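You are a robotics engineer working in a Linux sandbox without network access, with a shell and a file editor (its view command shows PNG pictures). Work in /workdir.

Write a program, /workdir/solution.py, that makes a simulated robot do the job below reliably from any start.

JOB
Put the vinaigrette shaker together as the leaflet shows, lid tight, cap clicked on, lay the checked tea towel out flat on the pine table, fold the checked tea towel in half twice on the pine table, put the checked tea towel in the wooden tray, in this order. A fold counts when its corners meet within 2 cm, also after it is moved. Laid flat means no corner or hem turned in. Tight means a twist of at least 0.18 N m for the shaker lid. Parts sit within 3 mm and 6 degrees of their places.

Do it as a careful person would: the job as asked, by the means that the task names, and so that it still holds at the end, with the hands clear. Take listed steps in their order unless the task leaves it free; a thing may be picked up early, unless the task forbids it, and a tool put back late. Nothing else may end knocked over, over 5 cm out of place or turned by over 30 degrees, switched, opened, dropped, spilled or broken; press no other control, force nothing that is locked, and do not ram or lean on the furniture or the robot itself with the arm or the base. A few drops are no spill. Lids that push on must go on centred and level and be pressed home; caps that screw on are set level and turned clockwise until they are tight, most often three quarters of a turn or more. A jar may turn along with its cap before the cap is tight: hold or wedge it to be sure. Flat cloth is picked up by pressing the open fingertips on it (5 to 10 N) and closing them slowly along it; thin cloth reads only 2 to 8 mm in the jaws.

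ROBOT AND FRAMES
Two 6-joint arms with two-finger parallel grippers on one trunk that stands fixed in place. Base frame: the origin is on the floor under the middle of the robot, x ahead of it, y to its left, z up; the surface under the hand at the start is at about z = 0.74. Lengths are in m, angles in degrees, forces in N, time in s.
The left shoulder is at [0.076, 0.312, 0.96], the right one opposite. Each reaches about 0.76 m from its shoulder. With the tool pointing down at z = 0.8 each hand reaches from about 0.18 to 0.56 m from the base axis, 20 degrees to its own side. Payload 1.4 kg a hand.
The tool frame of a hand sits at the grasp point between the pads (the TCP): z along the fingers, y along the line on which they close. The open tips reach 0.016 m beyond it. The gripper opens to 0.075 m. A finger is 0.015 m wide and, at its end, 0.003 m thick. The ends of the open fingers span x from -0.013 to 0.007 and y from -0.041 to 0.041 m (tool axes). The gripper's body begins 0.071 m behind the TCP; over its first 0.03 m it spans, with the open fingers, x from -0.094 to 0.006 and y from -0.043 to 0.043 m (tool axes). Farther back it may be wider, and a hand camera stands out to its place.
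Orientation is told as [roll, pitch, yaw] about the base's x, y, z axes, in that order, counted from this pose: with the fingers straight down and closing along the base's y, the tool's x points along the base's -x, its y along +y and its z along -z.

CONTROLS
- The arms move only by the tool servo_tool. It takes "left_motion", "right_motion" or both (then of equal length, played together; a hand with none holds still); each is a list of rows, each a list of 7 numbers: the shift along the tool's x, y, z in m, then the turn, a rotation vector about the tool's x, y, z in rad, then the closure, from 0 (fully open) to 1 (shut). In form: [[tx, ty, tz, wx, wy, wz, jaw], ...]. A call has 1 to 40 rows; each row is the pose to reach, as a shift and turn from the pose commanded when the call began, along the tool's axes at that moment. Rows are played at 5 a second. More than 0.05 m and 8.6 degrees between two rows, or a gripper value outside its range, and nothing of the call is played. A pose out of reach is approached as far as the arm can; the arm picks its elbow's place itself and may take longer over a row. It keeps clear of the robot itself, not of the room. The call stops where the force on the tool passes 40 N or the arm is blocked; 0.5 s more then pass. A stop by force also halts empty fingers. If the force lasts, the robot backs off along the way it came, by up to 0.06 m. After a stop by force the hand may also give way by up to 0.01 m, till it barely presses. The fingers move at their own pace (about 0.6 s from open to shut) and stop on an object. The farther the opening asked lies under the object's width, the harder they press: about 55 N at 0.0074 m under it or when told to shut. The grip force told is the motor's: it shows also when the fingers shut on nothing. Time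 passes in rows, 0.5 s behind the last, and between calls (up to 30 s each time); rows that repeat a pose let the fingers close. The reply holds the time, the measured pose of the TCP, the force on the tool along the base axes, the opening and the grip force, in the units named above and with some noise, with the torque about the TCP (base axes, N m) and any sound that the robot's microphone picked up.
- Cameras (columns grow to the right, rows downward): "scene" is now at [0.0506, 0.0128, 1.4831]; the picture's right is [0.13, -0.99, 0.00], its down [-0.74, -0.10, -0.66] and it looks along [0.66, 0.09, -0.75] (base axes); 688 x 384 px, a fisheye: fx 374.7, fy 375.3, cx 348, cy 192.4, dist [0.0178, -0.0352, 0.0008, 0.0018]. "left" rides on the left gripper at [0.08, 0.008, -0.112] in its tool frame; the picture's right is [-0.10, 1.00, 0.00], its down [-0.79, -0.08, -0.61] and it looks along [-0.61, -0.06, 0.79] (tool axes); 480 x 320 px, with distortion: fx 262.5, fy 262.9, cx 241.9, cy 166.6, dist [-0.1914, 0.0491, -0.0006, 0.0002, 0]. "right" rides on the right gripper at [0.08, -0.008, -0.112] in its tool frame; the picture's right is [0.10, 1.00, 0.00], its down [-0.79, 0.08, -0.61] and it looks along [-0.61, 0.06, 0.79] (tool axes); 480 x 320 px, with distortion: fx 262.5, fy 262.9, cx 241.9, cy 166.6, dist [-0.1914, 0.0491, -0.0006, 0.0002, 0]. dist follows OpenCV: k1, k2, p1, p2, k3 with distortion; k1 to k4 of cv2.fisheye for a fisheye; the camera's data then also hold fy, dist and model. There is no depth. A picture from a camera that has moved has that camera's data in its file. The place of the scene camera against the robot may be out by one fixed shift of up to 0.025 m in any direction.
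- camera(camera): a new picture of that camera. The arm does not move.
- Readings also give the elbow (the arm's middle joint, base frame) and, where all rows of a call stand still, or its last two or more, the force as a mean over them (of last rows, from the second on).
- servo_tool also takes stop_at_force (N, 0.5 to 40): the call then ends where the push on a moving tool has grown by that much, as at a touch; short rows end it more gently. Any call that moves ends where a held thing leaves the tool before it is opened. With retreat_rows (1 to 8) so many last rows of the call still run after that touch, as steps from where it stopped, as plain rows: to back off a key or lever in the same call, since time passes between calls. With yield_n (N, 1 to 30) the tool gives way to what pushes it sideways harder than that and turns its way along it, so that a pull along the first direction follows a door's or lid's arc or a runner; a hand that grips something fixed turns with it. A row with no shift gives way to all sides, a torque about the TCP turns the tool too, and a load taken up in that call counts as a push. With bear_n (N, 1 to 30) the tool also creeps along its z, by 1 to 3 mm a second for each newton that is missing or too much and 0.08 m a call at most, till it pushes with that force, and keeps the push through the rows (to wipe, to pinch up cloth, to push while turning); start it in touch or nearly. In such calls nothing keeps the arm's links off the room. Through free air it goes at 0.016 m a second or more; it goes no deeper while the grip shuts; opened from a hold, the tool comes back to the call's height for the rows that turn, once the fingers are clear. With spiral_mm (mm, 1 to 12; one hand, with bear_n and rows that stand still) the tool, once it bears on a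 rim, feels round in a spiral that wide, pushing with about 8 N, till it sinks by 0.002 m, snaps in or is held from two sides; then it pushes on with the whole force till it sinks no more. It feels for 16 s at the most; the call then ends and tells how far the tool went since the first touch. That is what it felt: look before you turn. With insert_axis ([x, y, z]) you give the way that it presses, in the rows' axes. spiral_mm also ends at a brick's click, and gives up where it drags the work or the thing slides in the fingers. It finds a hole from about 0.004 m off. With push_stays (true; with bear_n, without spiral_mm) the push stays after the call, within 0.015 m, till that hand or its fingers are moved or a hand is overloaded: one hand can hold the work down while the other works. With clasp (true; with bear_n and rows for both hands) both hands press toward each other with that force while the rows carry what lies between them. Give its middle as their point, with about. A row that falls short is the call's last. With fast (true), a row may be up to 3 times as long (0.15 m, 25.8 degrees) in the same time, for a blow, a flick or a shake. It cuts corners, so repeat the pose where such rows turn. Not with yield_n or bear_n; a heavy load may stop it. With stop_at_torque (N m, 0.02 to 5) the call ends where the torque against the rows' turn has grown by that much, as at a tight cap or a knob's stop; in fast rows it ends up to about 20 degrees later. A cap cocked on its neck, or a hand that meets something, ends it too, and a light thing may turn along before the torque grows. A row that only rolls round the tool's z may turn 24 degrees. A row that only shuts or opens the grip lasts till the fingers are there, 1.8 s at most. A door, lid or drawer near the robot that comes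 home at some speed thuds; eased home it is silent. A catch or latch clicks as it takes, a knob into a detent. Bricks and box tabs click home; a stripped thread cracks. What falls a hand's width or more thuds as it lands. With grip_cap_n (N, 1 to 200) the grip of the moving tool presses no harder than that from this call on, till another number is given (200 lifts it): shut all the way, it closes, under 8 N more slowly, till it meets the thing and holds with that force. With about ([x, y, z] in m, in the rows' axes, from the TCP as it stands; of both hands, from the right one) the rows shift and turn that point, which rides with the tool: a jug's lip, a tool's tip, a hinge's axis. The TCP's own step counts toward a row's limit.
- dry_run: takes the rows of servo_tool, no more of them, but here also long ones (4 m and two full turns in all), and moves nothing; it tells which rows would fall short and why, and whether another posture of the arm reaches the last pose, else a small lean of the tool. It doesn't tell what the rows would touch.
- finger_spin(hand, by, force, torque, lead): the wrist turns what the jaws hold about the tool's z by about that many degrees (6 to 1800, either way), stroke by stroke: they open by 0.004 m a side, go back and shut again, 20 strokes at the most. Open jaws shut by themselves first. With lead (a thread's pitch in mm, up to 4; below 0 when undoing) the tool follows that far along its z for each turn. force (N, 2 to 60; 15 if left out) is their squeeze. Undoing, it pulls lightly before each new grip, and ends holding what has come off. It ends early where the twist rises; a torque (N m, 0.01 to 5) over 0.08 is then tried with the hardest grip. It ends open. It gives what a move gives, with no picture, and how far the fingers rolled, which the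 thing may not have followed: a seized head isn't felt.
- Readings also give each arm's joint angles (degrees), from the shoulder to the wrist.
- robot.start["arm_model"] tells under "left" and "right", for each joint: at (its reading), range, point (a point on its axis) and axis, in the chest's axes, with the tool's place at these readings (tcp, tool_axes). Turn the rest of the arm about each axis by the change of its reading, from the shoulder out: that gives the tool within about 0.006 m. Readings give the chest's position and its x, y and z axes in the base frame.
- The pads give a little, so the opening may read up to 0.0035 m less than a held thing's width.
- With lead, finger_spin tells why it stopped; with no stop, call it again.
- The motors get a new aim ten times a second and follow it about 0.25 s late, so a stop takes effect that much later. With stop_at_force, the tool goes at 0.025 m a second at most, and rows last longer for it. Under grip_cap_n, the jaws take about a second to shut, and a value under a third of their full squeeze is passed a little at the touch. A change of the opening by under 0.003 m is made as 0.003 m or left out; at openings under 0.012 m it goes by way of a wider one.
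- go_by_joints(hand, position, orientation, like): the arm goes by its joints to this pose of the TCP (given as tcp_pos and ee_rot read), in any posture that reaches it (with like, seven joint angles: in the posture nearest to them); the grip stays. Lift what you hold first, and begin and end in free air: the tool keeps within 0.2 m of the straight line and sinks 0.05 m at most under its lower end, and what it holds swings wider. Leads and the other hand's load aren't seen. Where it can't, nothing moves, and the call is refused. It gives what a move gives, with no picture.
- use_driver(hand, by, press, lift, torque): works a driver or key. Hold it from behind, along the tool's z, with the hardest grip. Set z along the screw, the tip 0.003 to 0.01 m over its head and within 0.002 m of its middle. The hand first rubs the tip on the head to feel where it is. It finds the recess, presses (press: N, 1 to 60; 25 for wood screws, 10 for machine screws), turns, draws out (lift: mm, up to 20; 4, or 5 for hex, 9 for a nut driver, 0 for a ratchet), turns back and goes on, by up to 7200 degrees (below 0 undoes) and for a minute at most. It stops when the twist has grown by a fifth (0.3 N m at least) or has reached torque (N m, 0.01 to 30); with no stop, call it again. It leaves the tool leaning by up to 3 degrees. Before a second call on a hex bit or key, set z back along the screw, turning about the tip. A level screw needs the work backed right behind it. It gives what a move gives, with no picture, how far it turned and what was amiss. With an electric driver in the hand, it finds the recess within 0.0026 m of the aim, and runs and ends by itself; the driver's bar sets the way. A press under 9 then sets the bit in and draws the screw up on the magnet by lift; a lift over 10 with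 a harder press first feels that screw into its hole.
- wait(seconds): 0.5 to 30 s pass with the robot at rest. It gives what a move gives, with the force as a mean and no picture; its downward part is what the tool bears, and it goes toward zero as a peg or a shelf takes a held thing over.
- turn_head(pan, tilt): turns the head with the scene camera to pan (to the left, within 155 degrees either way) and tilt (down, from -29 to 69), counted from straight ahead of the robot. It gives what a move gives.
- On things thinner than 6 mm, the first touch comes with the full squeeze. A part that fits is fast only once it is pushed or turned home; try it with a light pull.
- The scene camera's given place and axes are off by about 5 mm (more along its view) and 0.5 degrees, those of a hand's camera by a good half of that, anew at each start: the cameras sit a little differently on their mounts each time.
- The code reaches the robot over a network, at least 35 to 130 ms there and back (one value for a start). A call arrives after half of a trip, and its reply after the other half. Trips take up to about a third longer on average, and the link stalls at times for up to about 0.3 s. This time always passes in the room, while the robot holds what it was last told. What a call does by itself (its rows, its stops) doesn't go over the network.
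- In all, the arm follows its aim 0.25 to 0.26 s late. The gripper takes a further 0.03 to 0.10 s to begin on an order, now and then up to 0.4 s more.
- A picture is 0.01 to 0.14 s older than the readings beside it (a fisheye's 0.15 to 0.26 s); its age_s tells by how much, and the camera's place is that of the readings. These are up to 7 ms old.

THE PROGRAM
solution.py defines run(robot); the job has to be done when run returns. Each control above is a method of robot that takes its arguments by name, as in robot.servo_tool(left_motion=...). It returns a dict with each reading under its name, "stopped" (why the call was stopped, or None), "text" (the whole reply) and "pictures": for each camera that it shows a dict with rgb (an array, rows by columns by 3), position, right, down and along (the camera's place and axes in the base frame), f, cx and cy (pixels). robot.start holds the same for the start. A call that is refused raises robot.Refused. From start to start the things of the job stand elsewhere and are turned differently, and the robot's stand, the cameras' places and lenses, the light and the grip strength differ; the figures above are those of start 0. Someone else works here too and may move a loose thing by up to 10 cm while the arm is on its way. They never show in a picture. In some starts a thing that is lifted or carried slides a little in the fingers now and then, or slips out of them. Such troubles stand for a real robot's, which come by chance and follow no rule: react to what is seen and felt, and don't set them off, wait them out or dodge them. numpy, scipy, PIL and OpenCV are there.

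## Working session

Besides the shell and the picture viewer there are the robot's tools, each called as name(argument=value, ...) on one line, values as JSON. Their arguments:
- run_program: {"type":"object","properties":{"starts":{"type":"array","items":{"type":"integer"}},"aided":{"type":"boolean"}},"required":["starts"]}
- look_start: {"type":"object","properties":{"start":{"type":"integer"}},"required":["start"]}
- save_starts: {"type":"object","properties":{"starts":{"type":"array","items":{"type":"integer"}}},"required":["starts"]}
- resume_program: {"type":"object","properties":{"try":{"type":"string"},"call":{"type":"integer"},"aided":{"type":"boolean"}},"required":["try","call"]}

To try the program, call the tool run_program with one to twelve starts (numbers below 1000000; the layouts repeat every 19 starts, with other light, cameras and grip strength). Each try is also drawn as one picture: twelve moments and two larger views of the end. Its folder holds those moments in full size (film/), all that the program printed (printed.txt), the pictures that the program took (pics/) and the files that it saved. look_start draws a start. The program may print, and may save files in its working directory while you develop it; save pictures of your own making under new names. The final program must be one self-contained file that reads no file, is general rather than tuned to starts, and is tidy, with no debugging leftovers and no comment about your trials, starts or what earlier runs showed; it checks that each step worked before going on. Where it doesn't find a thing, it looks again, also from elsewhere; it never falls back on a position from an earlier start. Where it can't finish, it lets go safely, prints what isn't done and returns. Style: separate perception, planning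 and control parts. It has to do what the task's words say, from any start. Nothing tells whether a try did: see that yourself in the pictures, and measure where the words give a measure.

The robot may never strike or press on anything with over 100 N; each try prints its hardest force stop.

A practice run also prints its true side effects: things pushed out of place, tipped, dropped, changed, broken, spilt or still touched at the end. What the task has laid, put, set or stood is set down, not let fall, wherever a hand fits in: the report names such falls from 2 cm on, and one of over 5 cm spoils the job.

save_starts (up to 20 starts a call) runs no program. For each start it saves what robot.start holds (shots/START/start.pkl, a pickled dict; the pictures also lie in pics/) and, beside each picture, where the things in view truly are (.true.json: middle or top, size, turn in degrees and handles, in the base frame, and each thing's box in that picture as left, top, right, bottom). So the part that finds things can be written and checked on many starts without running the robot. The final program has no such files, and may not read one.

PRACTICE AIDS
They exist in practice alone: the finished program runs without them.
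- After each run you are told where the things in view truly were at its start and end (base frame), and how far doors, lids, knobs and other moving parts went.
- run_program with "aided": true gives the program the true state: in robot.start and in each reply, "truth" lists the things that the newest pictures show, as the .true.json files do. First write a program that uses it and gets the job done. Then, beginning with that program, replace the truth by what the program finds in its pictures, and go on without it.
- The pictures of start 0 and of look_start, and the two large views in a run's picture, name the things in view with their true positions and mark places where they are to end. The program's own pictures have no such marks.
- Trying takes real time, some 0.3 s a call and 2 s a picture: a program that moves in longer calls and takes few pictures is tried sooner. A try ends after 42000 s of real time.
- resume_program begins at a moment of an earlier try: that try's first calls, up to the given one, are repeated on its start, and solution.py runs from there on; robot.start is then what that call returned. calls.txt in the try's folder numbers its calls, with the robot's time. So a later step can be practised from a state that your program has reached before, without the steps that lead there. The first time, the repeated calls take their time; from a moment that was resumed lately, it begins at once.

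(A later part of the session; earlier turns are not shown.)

View /workdir/view/a.png

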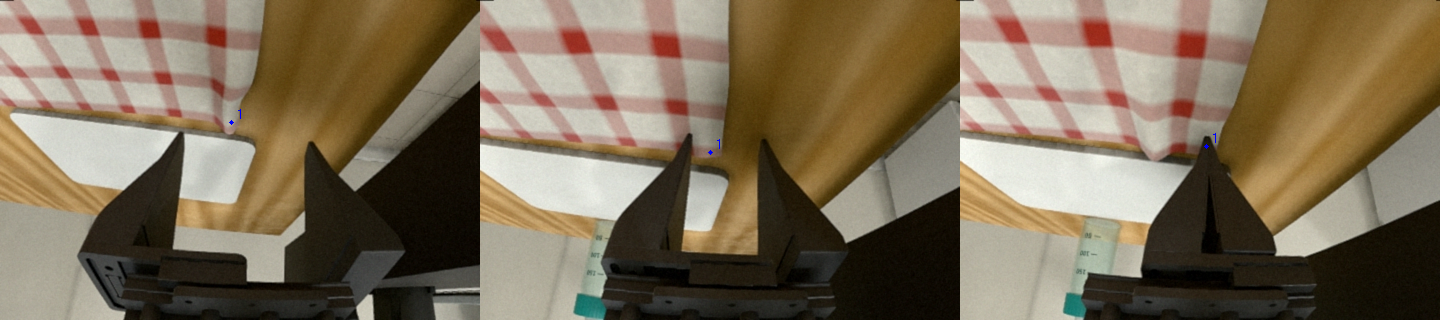

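```bash
cd /workdir/dev && python3 - <<'E'
p='/workdir/dev/xm.py'; s=open(p).read()
a=s.index('def corner_seen('); b=s.index('def go(')
s=s[:a]+'''def corner_seen(job,a,guess,pose,within=0.05):
    rig=job.rig; rig.travel(a,leant_into_reach(a,pose.raised(0.07),2),hold=3,gap=WIDEST,grip_cap_n=200)
    c=Cloth(rig.look(a),job.layout,patch(guess.tip)).corner_near(guess,within); trace('corner',a.name,c and (mm(c.tip-guess.tip),round(c.angle),near_truth(c.tip)),level=0)
    return c or guess
def take(job,a,guess,inward,yaw,pitch=None,layers=1,spy=None,gap=0.04):
    side=heading(bearing(guess.inward)+wrap(bearing(guess.inward)-inward))
    if pitch is None:
        P=job.plan(a,guess.tip+side*D,[(0,yaw)],gap); pitch=round(math.degrees(math.atan2(P.R[:,2]@heading(yaw),-P.R[2,2]))); trace('pitch',pitch,level=0)
    c=corner_seen(job,a,guess,tips_at(guess.tip+side*D,tool_axes(yaw,pitch)))
    plough(job,a,c.tip+side*D,inward,yaw,pitch,depth=D,gap=gap,thick=0.001*layers,spy=spy); return c
def let_go(job,outs,name,wipe=0.0):
    rig=job.rig; job.grips.clear(); slide_jaws(job,{a:outs[a]*(0.02+wipe) for a in outs},0.04); rig.look(rig.right); rig.look(rig.left); trace('opened',*gaps(),level=0)
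    rig.straight({a:overhead(a,a.target,a.target.p[2]+0.05) for a in outs},pace=0.012,hold=0); away(job,name)
def relay(job,near=0.235,yc=-0.05):
    rig=job.rig; L,R=rig.arms; S=Sheet(job.survey(),0); w=S.yaw
    cs={a:take(job,a,Corner(S.at(S.size[0]/2,a.side*S.size[1]/2),heading(w-135*a.side)),w-90*a.side,w) for a in rig.arms}
    span=norm(cs[L].tip-cs[R].tip)-2*D-0.002; length=0.95*S.size[0]-D
    def both(st,**k): go(job,{a:[(vec(x,yc+a.side*span/2,TABLE+h),0,10) for x,h in st] for a in rig.arms},**k)
    both([(0.52,0.08),(0.42,0.22),(0.3,length+0.03),(near-0.03,length+0.03)],hold=6); rig.look(); trace('hang',mm(C()-(near,yc,TABLE)),level=0)
    both([(near-0.03*(1-s)+s*length,h*length) for s,h in [(0,1.02),(0.1,0.92),(0.27,0.8),(0.54,0.63),(0.82,0.38),(0.95,0.17)]]+[(near+length-0.008,0.025)],hold=1)
    go(job,{a:[(vec(near+length,yc+a.side*span/2,TABLE+0.003+job.sag[a]),0,10)] for a in rig.arms},pace=0.006); rig.look(L); rig.look(R)
    trace('landed',[near_truth(fingertips(a)) for a in rig.arms],level=0); tips=[fingertips(a) for a in rig.arms]
    let_go(job,{a:heading(90*a.side) for a in rig.arms},'laid'); c=C(); trace([near_truth(t) for t in tips],mm(c),mm(norm(c[:2]-c[2:])),level=0)
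'''+s[b:]
s=s.replace("heading(w-45)),w,w+90,24)","heading(w-45)),w,w+90)").replace("heading(w-135)),w-90,w,26)","heading(w-135)),w-90,w)")
a=s.index("    job.grips.clear(); slide_jaws(job,{a:outs[a]*(0.02+wipe) for a in rig.arms}"); b=s.index('def fold1(')
s=s[:a]+"    let_go(job,outs,name,wipe)\n"+s[b:]
open(p,'w').write(s)
E
./mk.sh xm.py 030_start62 laid 'relay(job); fold1(job)' && python3 fk.py 030_start62 laid 2>&1 | cut -c1-300 | grep -v "^\[0\] [^p]"
```

```text
resume 030_start62 call 379
[0] pitch 16
[0] plough left open 0.002 0.002 down [0, 0, 6] went 20 held {2: [23, 28, -10]} moved [[0, 0, 0], [0, 0, 0], [0, 0, 0], [0, 0, 0]]
[0] pitch 16
[0] plough right open 0.002 0.002 down [0, 0, 6] went 20 held {3: [18, -16, -10]} moved [[0, 0, 0], [0, 0, 0], [0, 0, 0], [0, 0, 0]]
[0] pitch 16
[0] plough right open 0.002 0.002 down [0, 0, 6] went 20 held {1: [-17, 23, -9]} moved [[0, 0, 0], [0, 0, 0], [0, 0, 0], [0, 0, 0]]
[0] pitch 32
  guard 0.023 3 4 0.212 [array([0.566, 0.194, 0.765])]
  guard 0.023 0 2 0.217 [array([0.566, 0.194, 0.765])]
  guard 0.023 0 2 0.217 [array([0.566, 0.194, 0.765])]
  guard 0.015 7 8 0.215 [array([0.566, 0.174, 0.765])]
  guard 0.017 0 1 0.213 [array([0.565, 0.174, 0.77 ])]
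[0] plough left open 0.002 0.002 down [0, 0, 8] went 20 held {2: [23, 28, -12]} moved [[0, 0, 0], [0, 0, 0], [0, 0, 0], [0, 0, 0]]
  guard 0.022 0 5 0.054 [array([0.566, 0.167, 0.83 ]), array([0.282, 0.148, 0.817])]
11.768454790115356 ['0.3158 [(34, 34, 0, 0), (40, 40, 0, 0)]', '0.3163 [(29, 13, 0, 0), (35, 14, 0, 0)]', '0.3193 [(13, 13, 0, 0), (14, 14, 0, 0)]', '0.03974 [(32, 31, -1, 0), (24, 24, 89, 0)]', '0.03965 [(68, 68, 0, 0), (62, 62, 90, 0)]', '0.03993 [(63, 56, 0, 0), (57, 9, 90, 0)]', '0.03991 [(51, 3
rows 519
```

```bash
cd /workdir/dev; ls; wc -l src/*; cat xm.py
```

```text
a.py
b.py
base0.py
base1.py
base2.py
build.py
c1.py
c2.py
c3.py
c4.py
c5.py
c6.py
cam.py
d1.py
d2.py
d3.py
d4.py
d5.py
d6.py
d7.py
d8.py
d9.py
data.py
dbg.py
dry.pkl
ed.py
env.py
err.pkl
err_005_start17.pkl
err_005_start3.pkl
fake.py
fk.py
kin.py
mk.sh
mont.py
o1.py
o2.py
o3.py
ortho.py
overviews.pkl
p0.py
p1.py
p10.py
p11.py
p12.py
p2.py
p3.py
p4.py
p5.py
p6.py
p7.py
p8.py
p9.py
pairs.pkl
q1.py
q2.py
q3.py
q4.py
q5.py
q6.py
r1.py
r2.py
s1.py
s2.py
src
src_bak_038
src_bak_064
t1.py
t2.py
t3.py
t4.py
t5.py
t6.py
t7.py
t8.py
t9.py
tr.sh
v1.py
v2.py
v3.py
v4.py
v5.py
v6.py
v7.py
v8.py
v9.py
w1.py
x1.py
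x10.py
x11.py
x12.py
x13.py
x14.py
x15.py
x2.py
x3.py
x4.py
x5.py
x6.py
x7.py
x8.py
x9.py
xd.py
xf.py
xg.py
xh.py
xi.py
xj.py
xk.py
xl.py
xm.py
   215 src/10_geometry.py
   256 src/20_view.py
   104 src/22_calibration.py
    69 src/23_layout.py
   364 src/24_parts.py
   178 src/26_cloth.py
   313 src/30_planning.py
   115 src/32_cloth_planning.py
   255 src/40_control.py
    37 src/50_job.py
   343 src/52_shaker.py
   204 src/60_towel.py
  2453 total
def C(): return np.array(TRUTH['checked tea towel']['own_corners'])
def mm(v): return (np.asarray(v)*1000).round(0).astype(int).tolist()
def resume(robot):
    rig,(layout,parts,spread)=restore(robot,BLOB); job=TowelJob(rig,layout,parts.values()); job.parts=parts; job.spread=spread; return job
def gaps():
    c=C(); return 'c1-c0',mm(c[1]-c[0]),'c2-c3',mm(c[2]-c[3]),'c3-c0',mm(c[3]-c[0]),'max',round(1000*norm(c[:,None]-c).max()),'top',TRUTH['checked tea towel']['top_z']
def near_truth(p,r=0.06): return {k:mm(d) for k,d in enumerate(C()-p) if norm(d)<r}
def shut(job,arms,rows,gap=0):
    for _ in range(4):
        with contextlib.suppress(Dropped): job.rig.grip(arms,gap,rows=rows,hold=3); break
        for a in arms: a.gap=a.opening
def lever(a,pose): return (a.torque-np.cross(pose.R@TIPS,a.force))@np.cross(pose.R[:,1],UP)/max(a.force[2],3)
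def nudge(rig,a,pose,hold=3):
    dq=a.joints_for(pose)-a.goal
    track=[(a.aim+dq*s,a.course,Step(a.goal+dq*s,a.gap,a.load)) for s in [0,0.5]+[1]*(hold+1)]
    m={a.name+'_motion':rig._relative(a,track)}; a.aim,a.goal=a.aim+dq,a.goal+dq; rig._servo([a],m,{})
def level(job,a,pose,gap):
    rig=job.rig; axis=unit(np.cross(pose.R[:,1],UP)); out=[]; gain=4.5
    for _ in range(6):
        l=lever(a,pose)
        if out and l*out[-1]<0: gain/=2
        out.append(round(1000*l))
        if abs(l)<0.2*gap: break
        T=a.target; nudge(rig,a,T.turned(rotation(axis*np.clip(gain*l*a.force[2],-1.5,1.5)),T.to_base(TIPS)))
    trace('level',a.name,out,round(math.degrees(a.pose.R[2,1]),2),level=0)
    return pose.turned(rotation(axis*math.degrees(a.pose.R[2,1]-pose.R[2,1])),pose.to_base(TIPS))
def move(job,ways,leans,pace=0.02,**o):
    """ways {arm:[(point,inward)]}"""
    counts=np.max([np.ceil(norm(np.diff([a.target.to_base(TIPS)]+[p for p,_ in w],axis=0))/0.04) for a,w in ways.items()],axis=0).astype(int); routes={}
    for a,w in ways.items():
        here,yaw,track=a.target.to_base(TIPS),yaw_of(a.target),[]
        for (p,inward),n in zip(w,np.maximum(counts,1)):
            out=a.outward(p); turn=0 if inward is None else wrap(inward+job.grips[a]-out)-wrap(yaw-out)
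            track+=[(here+(p-here)*s,yaw+turn*s) for s in np.arange(1,n+1)/n]; here,yaw=p,yaw+turn
        poses=[holding(a,p,y,leans[a]) for p,y in track]; routes[a]=[swinging(a.target,poses[0],s) for s in (0.25,0.5,0.75)]+poses
    trace('carry',min(arm_gap(job.rig.arms,dict(zip(routes,ps))) for ps in zip(*routes.values())))
    job.rig.follow(routes,pace=pace,**o); job.check_grips()
def away(job,name):
    L,R=job.rig.arms; job.withdraw(); job.survey(); trace(name,*gaps(),level=0); checkpoint(name,job.rig,(job.layout,job.parts,job.spread))
def slide_jaws(job,shifts,gap,rows=8):
    rig=job.rig; goals={a:a.target.shifted(s) for a,s in shifts.items()}; push={a:a.load.copy() for a in shifts}
    for _ in range(4):
        with contextlib.suppress(Dropped):
            rig.follow({a:[g] for a,g in goals.items()},gap=gap,push=push,least=rows,hold=3,free=False); break
        for a in shifts: a.gap=a.opening
        rows=4
def plough(job,a,edge,inward,yaw,pitch=0,depth=0.028,gap=0.042,force=8,thick=0.004,share=1,spy=None):
    """inner finger at depth from the edge; the outer one ploughs"""
    rig=job.rig; u=heading(inward); axes=tool_axes(yaw,pitch); mid=edge+u*(depth-gap/2)
    axes=rotation(np.cross(u,UP)*math.degrees(thick/gap))@axes; pose=tips_at(at_height(mid,TABLE+thick/2),axes)
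    trace('gaps',arm_gap(rig.arms,{a:pose}),body_gap(a,a.joints_for(pose)),a.margin(pose),level=0)
    if norm((pose.p-a.target.p)[:2])>0.06: rig.travel(a,leant_into_reach(a,pose.backed(0.055),2),hold=0,gap=gap,grip_cap_n=200)
    c0=C(); pose=level(job,a,job.press_on(a,pose,gap,force,0.0015),gap); p0=fingertips(a); rig.look(a)
    if spy: rig.look(spy)
    slide_jaws(job,{a:u*gap/2*share},0); o=a.opening; p1=fingertips(a); pose=pose.shifted(at_height(p1-pose.to_base(TIPS),0))
    job.grips[a]=wrap(yaw_of(pose)-inward); rig.straight({a:pose.raised(0.005)},pace=0.01); rig.look(a)
    if spy: rig.look(spy)
    trace('plough',a.name,'open',o,a.opening,'down',mm(p0-mid),'went',round(1000*(p1-p0)@u),'held',near_truth(fingertips(a)),'moved',mm(C()-c0),level=0); job.check_grips()
def edge_seen(job,a,point,inward,yaw,pitch=0):
    rig=job.rig; pose=tips_at(point,tool_axes(yaw,pitch)); rig.travel(a,leant_into_reach(a,pose.backed(0.06),2),hold=3,gap=WIDEST,grip_cap_n=200)
    cloth=Cloth(rig.look(a),job.layout,patch(point)); u=heading(inward)[:2]; d=cloth.contour-point[:2]; s=d@u; near=(abs(cross2(d,u))<0.012)&(abs(s)<0.025)
    shift=np.median(s[near]) if near.any() else 0; trace('edge',round(1000*shift),level=0); return point+heading(inward)*shift
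def drag1(job,lift=0.05):
    rig=job.rig; L,R=rig.arms; S=Sheet(job.survey(),0); trace('sheet',mm(S.size),S.yaw,mm(S.at(0,0)),*gaps(),level=0); T=job.layout.tray
    edge=edge_seen(job,R,S.at(-S.size[0]/2,-0.01),S.yaw,-66); plough(job,R,edge,24,-66,thick=0.008,depth=0.032,gap=0.05); job.grips[R]=-66-S.yaw-10; p=R.target.to_base(TIPS); z=TABLE+0.012
    rim=T.at(-0.02,0.1175); w=T.yaw+90
    move(job,{R:[(vec(p[0]-0.04,p[1]-0.03,z),S.yaw+35),(vec(p[0]-0.055,p[1]-0.1,z),S.yaw+70),(T.at(-0.04,0.1175+0.09,z),w+10),(T.at(-0.02,0.1175+0.04,TABLE+lift*0.7),w+10)]},{R:0},pace=0.012); rig.look(); trace('turned',*gaps(),level=0)
    move(job,{R:[(T.at(-0.005,0.1175,TABLE+lift),w),(T.at(0,0.05,TABLE+lift),w)]},{R:0},pace=0.012); rig.look()
    move(job,{R:[(T.at(0,0,TABLE+lift*0.8),w)]},{R:0},pace=0.012); rig.look()
    move(job,{R:[(T.at(0,-0.075,TABLE+0.02),w)]},{R:0},pace=0.012); rig.look(); trace('in',*gaps(),level=0)
    shut(job,[R],5,0.03); job.release(R,gap=0.03); away(job,'stowed')
D=0.022
def corner_seen(job,a,guess,pose,within=0.05):
    rig=job.rig; rig.travel(a,leant_into_reach(a,pose.raised(0.07),2),hold=3,gap=WIDEST,grip_cap_n=200)
    c=Cloth(rig.look(a),job.layout,patch(guess.tip)).corner_near(guess,within); trace('corner',a.name,c and (mm(c.tip-guess.tip),round(c.angle),near_truth(c.tip)),level=0)
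    return c or guess
def take(job,a,guess,inward,yaw,pitch=None,layers=1,spy=None,gap=0.04):
    side=heading(bearing(guess.inward)+wrap(bearing(guess.inward)-inward))
    if pitch is None:
        P=job.plan(a,guess.tip+side*D,[(0,yaw)],gap); pitch=round(math.degrees(math.atan2(P.R[:,2]@heading(yaw),-P.R[2,2]))); trace('pitch',pitch,level=0)
    c=corner_seen(job,a,guess,tips_at(guess.tip+side*D,tool_axes(yaw,pitch)))
    plough(job,a,c.tip+side*D,inward,yaw,pitch,depth=D,gap=gap,thick=0.001*layers,spy=spy); return c
def let_go(job,outs,name,wipe=0.0):
    rig=job.rig; job.grips.clear(); slide_jaws(job,{a:outs[a]*(0.02+wipe) for a in outs},0.04); rig.look(rig.right); rig.look(rig.left); trace('opened',*gaps(),level=0)
    rig.straight({a:overhead(a,a.target,a.target.p[2]+0.05) for a in outs},pace=0.012,hold=0); away(job,name)
def relay(job,near=0.235,yc=-0.05):
    rig=job.rig; L,R=rig.arms; S=Sheet(job.survey(),0); w=S.yaw
    cs={a:take(job,a,Corner(S.at(S.size[0]/2,a.side*S.size[1]/2),heading(w-135*a.side)),w-90*a.side,w) for a in rig.arms}
    span=norm(cs[L].tip-cs[R].tip)-2*D-0.002; length=0.95*S.size[0]-D
    def both(st,**k): go(job,{a:[(vec(x,yc+a.side*span/2,TABLE+h),0,10) for x,h in st] for a in rig.arms},**k)
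    both([(0.52,0.08),(0.42,0.22),(0.3,length+0.03),(near-0.03,length+0.03)],hold=6); rig.look(); trace('hang',mm(C()-(near,yc,TABLE)),level=0)
    both([(near-0.03*(1-s)+s*length,h*length) for s,h in [(0,1.02),(0.1,0.92),(0.27,0.8),(0.54,0.63),(0.82,0.38),(0.95,0.17)]]+[(near+length-0.008,0.025)],hold=1)
    go(job,{a:[(vec(near+length,yc+a.side*span/2,TABLE+0.003+job.sag[a]),0,10)] for a in rig.arms},pace=0.006); rig.look(L); rig.look(R)
    trace('landed',[near_truth(fingertips(a)) for a in rig.arms],level=0); tips=[fingertips(a) for a in rig.arms]
    let_go(job,{a:heading(90*a.side) for a in rig.arms},'laid'); c=C(); trace([near_truth(t) for t in tips],mm(c),mm(norm(c[:2]-c[2:])),level=0)
def go(job,ways,pace=0.018,**o):
    """ways {arm:[(point,yaw,pitch)]}"""
    ways={a:[station_of(a)]+[Station(*x) for x in w] for a,w in ways.items()}
    counts=np.max([[max(math.ceil(max(norm(q.point-p.point)/0.04,abs(q.yaw-p.yaw)/15)),1) for p,q in zip(w,w[1:])] for w in ways.values()],axis=0)
    routes=plan_carry(job.rig.arms,{a:[p.toward(q,k/n) for p,q,n in zip(w,w[1:],counts) for k in range(1,n+1)] for a,w in ways.items()})
    trace('carry',min(arm_gap(job.rig.arms,dict(zip(routes,ps))) for ps in zip(*routes.values())),[(max(round(angle_between(p.R[:,2],-UP)) for p in r),round(angle_between(r[-1].R[:,2],-UP)),round(yaw_of(r[-1])),round(1000*norm(r[-1].to_base(TIPS)-ways[a][-1].point))) for a,r in routes.items()])
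    job.rig.follow(routes,pace=pace,**o); job.check_grips()
def land(job,ends,back,grips,outs,floor,short=0.0,look=0.09,name='f',wipe=0.0):
    """ends {arm:Corner}; back: unit vector toward the crease; grips {arm:(yaw,pitch)}; outs {arm: way the flap falls}"""
    rig=job.rig; spot=lambda a: ends[a].tip+ends[a].inward*D*1.414+back*short
    go(job,{a:[(spot(a)+back*look+UP*0.06,*grips[a])] for a in rig.arms},hold=3)
    for a in rig.arms:
        c=Cloth(rig.look(a),job.layout,patch(ends[a].tip)).corner_near(ends[a],0.05); trace('under',a.name,c and (mm(c.tip-ends[a].tip),round(c.angle),near_truth(c.tip,0.04)),level=0)
        if c: ends[a]=replace(c,inward=ends[a].inward)
    c0=C(); go(job,{a:[(spot(a)+back*0.012+UP*(floor+0.018+job.sag[a]),*grips[a])] for a in rig.arms},pace=0.012,hold=2)
    rig.settle({a:a.target for a in rig.arms},within=0.002,tries=2)
    go(job,{a:[(spot(a)+UP*(floor+job.sag[a]),*grips[a])] for a in rig.arms},pace=0.005); rig.look(rig.right); rig.look(rig.left)
    trace('landed',*gaps(),'moved',[mm(d) for d in C()-c0 if norm(d)<0.03],[mm(fingertips(a)-spot(a)) for a in rig.arms],level=0)
    let_go(job,outs,name,wipe)
def fold1(job,hem_y=0.11,near=0.24,drag=0.04,**o):
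    rig=job.rig; L,R=rig.arms; S=Sheet(job.survey(),0); trace('sheet',mm(S.size),*gaps(),level=0); w=S.yaw
    r=take(job,R,Corner(S.at(-S.size[0]/2,S.size[1]/2),heading(w-45)),w,w+90)
    l=take(job,L,Corner(S.at(S.size[0]/2,S.size[1]/2),heading(w-135)),w-90,w)
    width=norm(l.tip-r.tip); length=0.96*S.size[1]-D; xs={R:near+D+0.001,L:near+width-D-0.001}; grips={R:(90,10),L:(0,10)}
    def row(st,**k): go(job,{a:[(vec(xs[a],y,TABLE+h),*grips[a]) for y,h in st] for a in rig.arms},**k)
    y0=fingertips(L)[1]; go(job,{a:[(a.target.to_base(TIPS)+vec(0,-0.01,0.06),grips[a][0]+w,24)] for a in rig.arms},hold=0)
    row([(y0-0.08,0.2),(y0-0.12,0.36),(hem_y,length+0.03),(hem_y+drag,length+0.035)],hold=6); rig.look(); trace('hang',mm(C()-(near,hem_y,TABLE)),level=0)
    row([(hem_y+drag-s*length,h*length) for s,h in [(0,1.02),(0.12,0.93),(0.3,0.8),(0.55,0.63),(0.68,0.49)]],hold=2); rig.look(); trace('lower',mm(C()-(near,hem_y,TABLE)),level=0)
    row([(hem_y-s*length,h*length) for s,h in [(0.48,0.42),(0.34,0.28)]],hold=0)
    land(job,{R:Corner(vec(near,hem_y,TABLE),heading(-45)),L:Corner(vec(near+width,hem_y,TABLE),heading(-135))},heading(-90),grips,{R:heading(180),L:heading(90)},0.004,name='fold1',**o)
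def fold2(job,pitch=18,**o):
    rig=job.rig; L,R=rig.arms; S=Sheet(job.survey(),0); trace('sheet',mm(S.size),*gaps(),level=0); w=S.yaw; u=heading(w); near={}
    grips={a:(w-90*a.side,pitch) for a in rig.arms}; ends={a:Corner(S.at(S.size[0]/2,a.side*S.size[1]/2),heading(w-135*a.side)) for a in rig.arms}
    for a in rig.arms: near[a]=take(job,a,Corner(S.at(-S.size[0]/2,a.side*S.size[1]/2),heading(w-45*a.side)),w,*grips[a],layers=2)
    checkpoint('held2',rig,(job.layout,job.parts,job.spread))
    def way(a):
        p,q=a.target.to_base(TIPS),ends[a].tip+ends[a].inward*D*1.414; r=norm(q-p)/2
        return [(at_height(p+(q-p)*s,TABLE+h*r),*grips[a]) for s,h in [(0.03,0.25),(0.15,0.6),(0.33,0.8),(0.52,0.7)]]
    go(job,{a:way(a) for a in rig.arms},hold=0)
    land(job,ends,-u,grips,{a:u for a in rig.arms},0.008,look=0.07,name='fold2',**o)
```

```bash
cd /workdir/dev; cat src/10_geometry.py src/20_view.py
```

```text
"""Assembles the vinaigrette shaker, then lays out, folds and puts away the tea towel.

The file has five parts: geometry, perception (pictures to things), planning (things to
poses), control (poses to calls on the robot) and the job itself. Lengths are in metres,
angles in degrees, and poses are true ones: the readings are corrected by a calibration
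that the robot makes at the start.
"""
import contextlib
import functools
import itertools
import math
import re
from dataclasses import dataclass, replace

import cv2
import numpy as np
from scipy import ndimage
from scipy.optimize import least_squares
from scipy.spatial import cKDTree
from scipy.spatial.transform import Rotation

TABLE = 0.74
UP = np.array([0.0, 0.0, 1.0])


class Trouble(Exception):
    """A step of the job did not work out."""


class Dropped(Trouble):
    """What a hand held has left it."""


# ======================================================================================
# Geometry
# ======================================================================================

def vec(*parts):
    return np.hstack(parts).astype(float)


def norm(v):
    return np.linalg.norm(v, axis=-1)


def unit(v):
    return v / np.maximum(norm(v), 1e-12)[..., None]


def heading(angle):
    """The level unit vector at this angle from the base's x."""
    return vec(math.cos(math.radians(angle)), math.sin(math.radians(angle)), 0)


def bearing(v):
    return math.degrees(math.atan2(v[1], v[0]))


def wrap(angle, period=360):
    return (angle + period / 2) % period - period / 2


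def angle_between(a, b):
    return math.degrees(math.acos(np.clip(unit(a) @ unit(b), -1, 1)))


def at_height(point, z):
    return vec(point[0], point[1], z)


def rotation(rotvec):
    """The matrix of a rotation vector given in degrees."""
    return cv2.Rodrigues(np.radians(np.asarray(rotvec, float)))[0]


def rotvec_of(matrix):
    return Rotation.from_matrix(matrix).as_rotvec(degrees=True)


def rotation_between(a, b):
    return rotation(unit(np.cross(a, b)) * angle_between(a, b))


def cross2(a, b):
    return a[..., 0] * b[..., 1] - a[..., 1] * b[..., 0]


FINGERS_DOWN = np.diag([-1.0, 1.0, -1.0])


def tool_axes(yaw, lean=0.0, toward=None):
    """Fingers down, turned by yaw, then their tips leant toward a bearing (yaw if none)."""
    side = np.cross(heading(yaw if toward is None else toward), UP)
    return rotation(side * lean) @ rotation(UP * yaw) @ FINGERS_DOWN


@dataclass
class Pose:
    p: np.ndarray
    R: np.ndarray

    def shifted(self, shift):
        return Pose(self.p + shift, self.R)

    def raised(self, height):
        return self.shifted(UP * height)

    def backed(self, distance):
        return self.shifted(-self.R[:, 2] * distance)

    def turned(self, turn, about):
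        return Pose(about + turn @ (self.p - about), turn @ self.R)

    def toward(self, other, share):
        return Pose(self.p + (other.p - self.p) * share,
                    self.R @ rotation(rotvec_of(self.R.T @ other.R) * share))

    def to_base(self, points):
        return self.p + points @ self.R.T

    def to_local(self, points):
        return (points - self.p) @ self.R

    def then(self, local):
        return Pose(self.to_base(local.p), self.R @ local.R)

    def inverse(self):
        return Pose(-self.p @ self.R, self.R.T)


class Chain:
    """The kinematics of one arm, with its joints' stiffness and friction."""

    LOW = np.array([-148.0, -88, 35, -88, -88, -118])
    HIGH = np.array([148.0, 118, 175, 88, 88, 118])
    AXES = np.array([[0.0, 0, 1], [0, 1, 0], [0, 1, 0], [0, 1, 0], [0, 0, 1], [1, 0, 0]])
    LINKS = np.array([[0.02, 0, 0], [0, 0, 0.264], [0.245, 0, 0.06], [0.074, 0, 0], [0, 0, 0],
                      [0.1663, 0, -0.044]])
    ZERO = np.array([0.0, 0, 90, 0, 0, 0])
    FLANGE = np.array([[0.0, 0, 1], [0, 1, 0], [-1, 0, 0]])
    STIFFNESS = np.radians([80.0, 75, 80, 14, 10, 10])
    HAND_BALLS = np.array([[-0.044, 0, -0.125], [-0.044, 0, -0.085], [-0.035, 0, -0.045], [-0.015, 0, -0.005],
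                           [0.08, 0, -0.112]])
    RADII = vec([0.06] * 2, [0.046] * 5, [0.065] * 3, 0.035, 0.055, 0.048, 0.04, 0.025, 0.025)

    def __init__(self, side):
        self.base = vec(0.06, 0.3 * side, 0.96)

    def frames(self, q):
        """The tool's pose, and a point on each joint's axis with that axis."""
        p, R, points, axes = self.base, np.eye(3), [], []
        for axis, angle, link in zip(self.AXES, q - self.ZERO, self.LINKS):
            points.append(p)
            axes.append(R @ axis)
            R = R @ rotation(axis * angle)
            p = p + R @ link
        return Pose(p, R @ self.FLANGE), np.array(points), np.array(axes)

    def forward(self, q):
        return self.frames(q)[0]

    def balls(self, q):
        """The centres of the balls, of RADII, that enclose forearm, wrist and hand."""
        pose, points, axes = self.frames(q)
        return np.vstack([np.linspace(points[2], points[3], 8)[:7], np.linspace(points[3], points[4], 3),
                          points[4] + 0.07 * axes[4], pose.to_base(self.HAND_BALLS)])

    def inverse(self, pose):
        """The joint angles for a pose, or None where it is too far away."""
        wrist = pose.p - pose.R @ vec(0.044, 0, 0.1663) - self.base
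        pan = bearing(wrist)
        local = rotation(-UP * pan) @ pose.R
        yaw = math.asin(min(max(local[1, 2], -1), 1))
        pitch = math.atan2(-local[2, 2], local[0, 2])
        hand = rotation((0, math.degrees(pitch), 0)) @ rotation(UP * math.degrees(yaw))
        rest = hand.T @ local @ self.FLANGE.T
        out = math.hypot(wrist[0], wrist[1]) - 0.02 - 0.074 * math.cos(pitch)
        up = wrist[2] + 0.074 * math.sin(pitch)
        upper, fore = 0.264, math.hypot(0.245, 0.06)
        cosine = (out * out + up * up - upper * upper - fore * fore) / (2 * upper * fore)
        if abs(cosine) > 1:
            return None
        bend = math.acos(cosine)
        shoulder = math.atan2(out, up) - math.atan2(fore * math.sin(bend), upper + fore * cosine)
        elbow = bend + math.atan2(0.06, 0.245)
        return np.degrees([math.radians(pan), shoulder, elbow, pitch - shoulder - elbow + math.pi / 2,
                           yaw, math.atan2(rest[2, 1], rest[1, 1])])

    def true_pose(self, q, errors):
        """Where the tool is at a reading, given six joint offsets and the base's shift (mm)."""
        return self.forward(q + errors[:6] + self._sag(q)).shifted(errors[6:9] / 1000)

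    def reading_for(self, pose, errors):
        q = self.inverse(pose.shifted(-errors[6:9] / 1000))
        return None if q is None else q - errors[:6] - self._sag(q - errors[:6])

    @staticmethod
    def _sag(q):
        """The wrist droops as the hand is held out."""
        return vec(0, 0, 0, 0.65 * math.sin(math.radians(q[1] + q[2] + q[3])), 0, 0)

    def margin(self, q):
        return -99.0 if q is None else min((q - self.LOW).min(), (self.HIGH - q).min())

    def deflection(self, q, force):
        """How far the joints' aims have to lead for the tool to push with this force."""
        pose, points, axes = self.frames(q)
        return np.cross(axes, pose.p - points) @ force / self.STIFFNESS

    def play(self, q):
        """How far each joint trails its aim by friction. The shoulder's grows with its load."""
        pose, points, axes = self.frames(q)
        lever = np.cross(points[[2, 3, 5]] - points[1], -UP) @ axes[1]
        load = abs(lever @ (10.8, 7.1, 13.0))
        return vec(0.42, 0.33 + 0.11 * load, 0.88, 0.85, 0.7, 0.8)


# ======================================================================================
# Perception
# ======================================================================================

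def camera_pose(picture):
    """The camera's pose as the robot reports it."""
    u, _, v = np.linalg.svd(np.array([picture["right"], picture["down"], picture["along"]], float).T)
    return Pose(vec(picture["position"]), u @ v)


def corrected(pose, error):
    """A camera's pose after a shift (mm) and a turn about its own axes (degrees)."""
    return Pose(pose.p + error[:3] / 1000, pose.R @ rotation(error[3:]))


class View:
    """A picture with its camera. One from a hand also knows that hand's joints and pose."""

    def __init__(self, picture, pose, q=None, hand=None):
        self.rgb = np.asarray(picture["rgb"])
        self.pose, self.rated_pose, self.q, self.hand = pose, camera_pose(picture), q, hand
        self.focal = vec(picture["f"], picture["fy"])
        self.centre = vec(picture["cx"], picture["cy"])
        self.dist = vec(picture["dist"])
        self.fisheye = picture["model"] == "fisheye"
        trace_view(self)  #DBG

    def smooth(self, sigma=0.7):
        return cv2.GaussianBlur(self.rgb.astype(np.float32), (0, 0), sigma)

    def project(self, points, pose=None):
        """The pixels of points; those far outside the field of view land off the picture."""
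        x, y, z = np.moveaxis((pose or self.pose).to_local(np.asarray(points, float)), -1, 0)
        k, off_axis = self.dist, np.hypot(x, y)
        if self.fisheye:
            angle = np.arctan2(off_axis, z)
            a2 = angle * angle
            scale = angle * (1 + a2 * (k[0] + a2 * (k[1] + a2 * (k[2] + a2 * k[3])))) / np.maximum(off_axis, 1e-9)
            return np.stack([x * scale, y * scale], -1) * self.focal + self.centre
        depth = np.maximum(z, off_axis / 2 + 1e-6)
        x, y = x / depth, y / depth
        r2 = x * x + y * y
        scale = 1 + r2 * (k[0] + r2 * (k[1] + r2 * k[4]))
        return np.stack([x * scale + 2 * k[2] * x * y + k[3] * (r2 + 2 * x * x),
                         y * scale + 2 * k[3] * x * y + k[2] * (r2 + 2 * y * y)], -1) * self.focal + self.centre

    def rays(self, pixels):
        pixels = np.ascontiguousarray(pixels, float)
        matrix = np.array([[self.focal[0], 0, self.centre[0]], [0, self.focal[1], self.centre[1]], [0, 0, 1]])
        flat = pixels.reshape(-1, 1, 2)
        if self.fisheye:
            plane = cv2.fisheye.undistortPoints(flat, matrix, self.dist)
        else:
            plane = cv2.undistortPointsIter(flat, matrix, self.dist, None, None, (3, 30, 1e-8))
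        rays = unit(np.c_[plane.reshape(-1, 2), np.ones(len(flat))]) @ self.pose.R.T
        return rays.reshape(pixels.shape[:-1] + (3,))

    def on_level(self, pixels, z):
        rays = self.rays(pixels)
        return self.pose.p + rays * ((z - self.pose.p[2]) / np.minimum(rays[..., 2], -0.02))[..., None]

    def shows(self, pixels, border=2):
        height, width = self.rgb.shape[:2]
        return ((pixels >= border) & (pixels <= (width - 1 - border, height - 1 - border))).all(-1)

    def from_above(self, image, grid, z=TABLE):
        """An image of this view, resampled onto a level grid; zero where it shows nothing."""
        pixels = self.project(grid.points(z)).astype(np.float32)
        return cv2.remap(image, pixels[..., 0], pixels[..., 1], cv2.INTER_LINEAR)


@dataclass
class Grid:
    """A map of a part of the table: rows run along x, columns along y."""
    x: tuple
    y: tuple
    cell: float

    @property
    def shape(self):
        return tuple(round((high - low) / self.cell) for low, high in (self.x, self.y))

    def points(self, z):
        xs, ys = (low + np.arange(count) * self.cell for (low, _), count in zip((self.x, self.y), self.shape))
        return np.stack(np.broadcast_arrays(xs[:, None], ys[None, :], z), -1)

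    def place(self, cells):
        return np.asarray(cells) * self.cell + (self.x[0], self.y[0])

    def cells(self, places):
        return (np.asarray(places)[..., :2] - (self.x[0], self.y[0])) / self.cell


WORKTOP = Grid((0.16, 0.80), (-0.76, 0.66), 0.004)


def sample(image, pixels):
    return ndimage.map_coordinates(image, [pixels[..., 1], pixels[..., 0]], order=1, mode="nearest")


def disc(radius):
    return cv2.getStructuringElement(cv2.MORPH_ELLIPSE, (2 * radius + 1, 2 * radius + 1))


def grown(mask, radius):
    """A mask grown by so many pixels, or shrunk if the radius is negative."""
    operation = cv2.dilate if radius > 0 else cv2.erode
    return operation(mask.astype(np.uint8), disc(abs(radius))) > 0


class Colours:
    """Colour cues of a view, taken against the pine so that light and colour cast drop out."""

    def __init__(self, view):
        self.image = view.smooth()
        logs = np.log(self.image + 3)
        blue, green = logs[..., 2] - logs[..., 0], logs[..., 1] - logs[..., 0]
        top = self.image.max(2)
        pine = (blue < -0.55) & (green > 0.55 * blue) & (green < -0.05) & (top > 40)
        pine &= top > 0.75 * np.median(top[pine]) if pine.any() else pine
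        if pine.sum() < 200:
            self.pine, pine_blue, pine_green = np.percentile(top, 70), -0.95, -0.33
        else:
            self.pine, pine_blue, pine_green = (np.median(cue[pine]) for cue in (top, blue, green))
        self.brightness = top / self.pine
        self.blue, self.green = blue - pine_blue, green - pine_green
        self.dark = self.brightness < 0.3
        self.pale = np.clip(self.blue / 0.8, 0, 1)
        self.dim = (math.log(self.pine) + pine_green - logs[..., 1]) / 0.5
        self.red = 0.33 * self.blue - self.green
        self.cloth = (self.blue - self.green) / 0.42


def steepest_fall(image, pixels, normals, reach):
    """Where along each normal an image falls most steeply: the offsets and the falls."""
    offsets = np.arange(-reach - 2, reach + 2.01, 0.5)
    profiles = sample(image, pixels[:, None] + normals[:, None] * offsets[:, None])
    falls = profiles[:, :-6] - profiles[:, 6:]
    middles = offsets[3:-3]
    best = np.argmax(falls * (1 - 0.3 * (middles / (reach + 1)) ** 2), axis=1)
    near = np.clip(best[:, None] + np.arange(-1, 7), 0, len(offsets) - 2)
    weights = np.take_along_axis(np.maximum(-np.diff(profiles), 0), near, 1) ** 2 + 1e-12
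    return (weights * (offsets[near] + 0.25)).sum(1) / weights.sum(1), falls[np.arange(len(best)), best]


def robust_fit(misses, priors, x, spread, scale, weight=1.0):
    """One linearised least-squares step in which misses well over `scale` count for little."""
    def linearised(function):
        value = function(x)
        return value, np.array([(function(x + step) - value) / 0.01 for step in np.diag(0.01 * spread)]).T

    (miss, slope), (prior, prior_slope) = linearised(misses), linearised(priors)
    step = np.zeros(len(x))
    for _ in range(12):
        weights = (weight / scale) ** 2 / (1 + ((miss + slope @ step) / scale) ** 2)
        step = -np.linalg.solve(slope.T * weights @ slope + prior_slope.T @ prior_slope,
                                slope.T * weights @ miss + prior_slope.T @ prior)
    return x + step * spread


@dataclass
class Slab:
    """A rectangular thing on the table; yaw is the bearing of its length."""
    centre: np.ndarray
    yaw: float
    size: tuple

    @property
    def axes(self):
        return np.array([heading(self.yaw)[:2], heading(self.yaw + 90)[:2]])

    def at(self, along, across, z=TABLE):
        """The point that lies so far from the centre, along the length and to the left of it."""
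        return vec(self.centre + (along, across) @ self.axes, z)

    def corners(self):
        return self.centre + np.array([[-1, -1], [1, -1], [1, 1], [-1, 1]]) * self.size / 2 @ self.axes

    def distance(self, points):
        """The level distance of points from the outline, negative inside."""
        beyond = abs((np.asarray(points)[..., :2] - self.centre) @ self.axes.T) - np.divide(self.size, 2)
        return norm(np.maximum(beyond, 0)) + np.minimum(beyond.max(-1), 0)

    def outline(self, spacing, inset=0.0):
        """Points along the four sides, less an inset at the corners, with their outward normals."""
        corners, points, normals = self.corners(), [], []
        for a, b in zip(corners, np.roll(corners, -1, 0)):
            along = unit(b - a)
            steps = np.linspace(inset, norm(b - a) - inset, int(norm(b - a) / spacing + 0.01))
            points.append(a + steps[:, None] * along)
            normals.append(np.tile((along[1], -along[0]), (len(steps), 1)))
        return np.vstack(points), np.vstack(normals)


def best_rectangle(inside, around, grid, size, yaws):
    """The rectangle that is best filled by one map and ringed by another, with its score."""
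    span = int(norm(vec(size)) / 2 / grid.cell) + 6
    offsets = (np.indices((2 * span + 1,) * 2).transpose(1, 2, 0) - span) * grid.cell
    best = (-np.inf, None)
    for yaw in yaws:
        distance = Slab(np.zeros(2), yaw, size).distance(offsets)
        score = 0
        for image, zone in ((inside, (distance < 0) & (distance > -0.03)), (around, (distance > 0) & (distance < 0.016))):
            score = score + cv2.filter2D(image.astype(np.float32), -1, (zone / zone.sum()).astype(np.float32),
                                         borderType=cv2.BORDER_CONSTANT)
        cell = np.unravel_index(score.argmax(), score.shape)
        if score[cell] / 2 > best[0]:
            best = (score[cell] / 2, Slab(grid.place(cell), float(yaw), size))
    return best


BOARD_SIZE, BOARD_HEIGHT = (0.24, 0.17), 0.007
TRAY_SIZE, TRAY_HEIGHT, TRAY_FLOOR = (0.305, 0.235), 0.03, 0.005


def find_board(view):
    """The white prep board, roughly, or None."""
    colours = Colours(view)
    lit = view.from_above((~colours.dark).astype(np.float32), WORKTOP, TABLE + 0.005)
    pale = view.from_above(colours.pale, WORKTOP, TABLE + 0.005)
    score, board = best_rectangle(lit * (pale > 0.6), lit * (pale < 0.4), WORKTOP, BOARD_SIZE, range(-90, 90, 3))
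    return board if score > 0.7 else None


def find_tray(view):
    """The tray, which is darker and redder than the pine, roughly, or None."""
    colours = Colours(view)
    wood, redder, dark, dim = (view.from_above(image.astype(np.float32), WORKTOP, TABLE + TRAY_HEIGHT / 2) for image in (
        colours.cloth < 0.55, colours.red - 0.13 * np.minimum(colours.blue, 0) > 0.032, colours.dark, colours.dim))
    floor = grown(grown(wood * redder > 0.5, -2), 3)
    tray = wood * np.maximum(np.clip(dim - 0.4, 0, 1) * (0.5 + 0.5 * grown(floor, 4)), floor)
    hidden = grown(grown(dark > 0.5, -3), 4)
    score, tray = best_rectangle(np.where(hidden, 0.8, tray), np.where(hidden, 0.6, 1 - tray), WORKTOP, TRAY_SIZE,
                                 range(-90, 90, 2))
    trace("tray", score)  #DBG
    return tray if score > 0.62 else None


def fingertip_pixels(view, mount):
    """The pixels of the two open fingers' ends, seen dark against whatever lies behind them."""
    brightness, found = view.smooth().max(2), []
    for u, v in view.project(FINGER_ENDS, mount).astype(int):
        window = cv2.resize(brightness[v - 28:v + 28, u - 28:u + 28], None, fx=4, fy=4)
        finger = window < (np.percentile(window, 3) + np.percentile(window[:56], 30)) / 2
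        labels, count = ndimage.label(finger)
        if not count:
            return np.full((2, 2), np.nan)
        rows, columns = np.nonzero(labels == 1 + np.argmax(np.bincount(labels.ravel())[1:]))
        end = rows < rows.min() + 8
        found.append(vec(u - 28.5 + (columns[end].mean() + 0.5) / 4, v - 28.5 + rows.min() / 4))
    return np.array(found)


FINGER_ENDS = np.array([[0.007, -0.039, 0.016], [0.007, 0.039, 0.016]])
```

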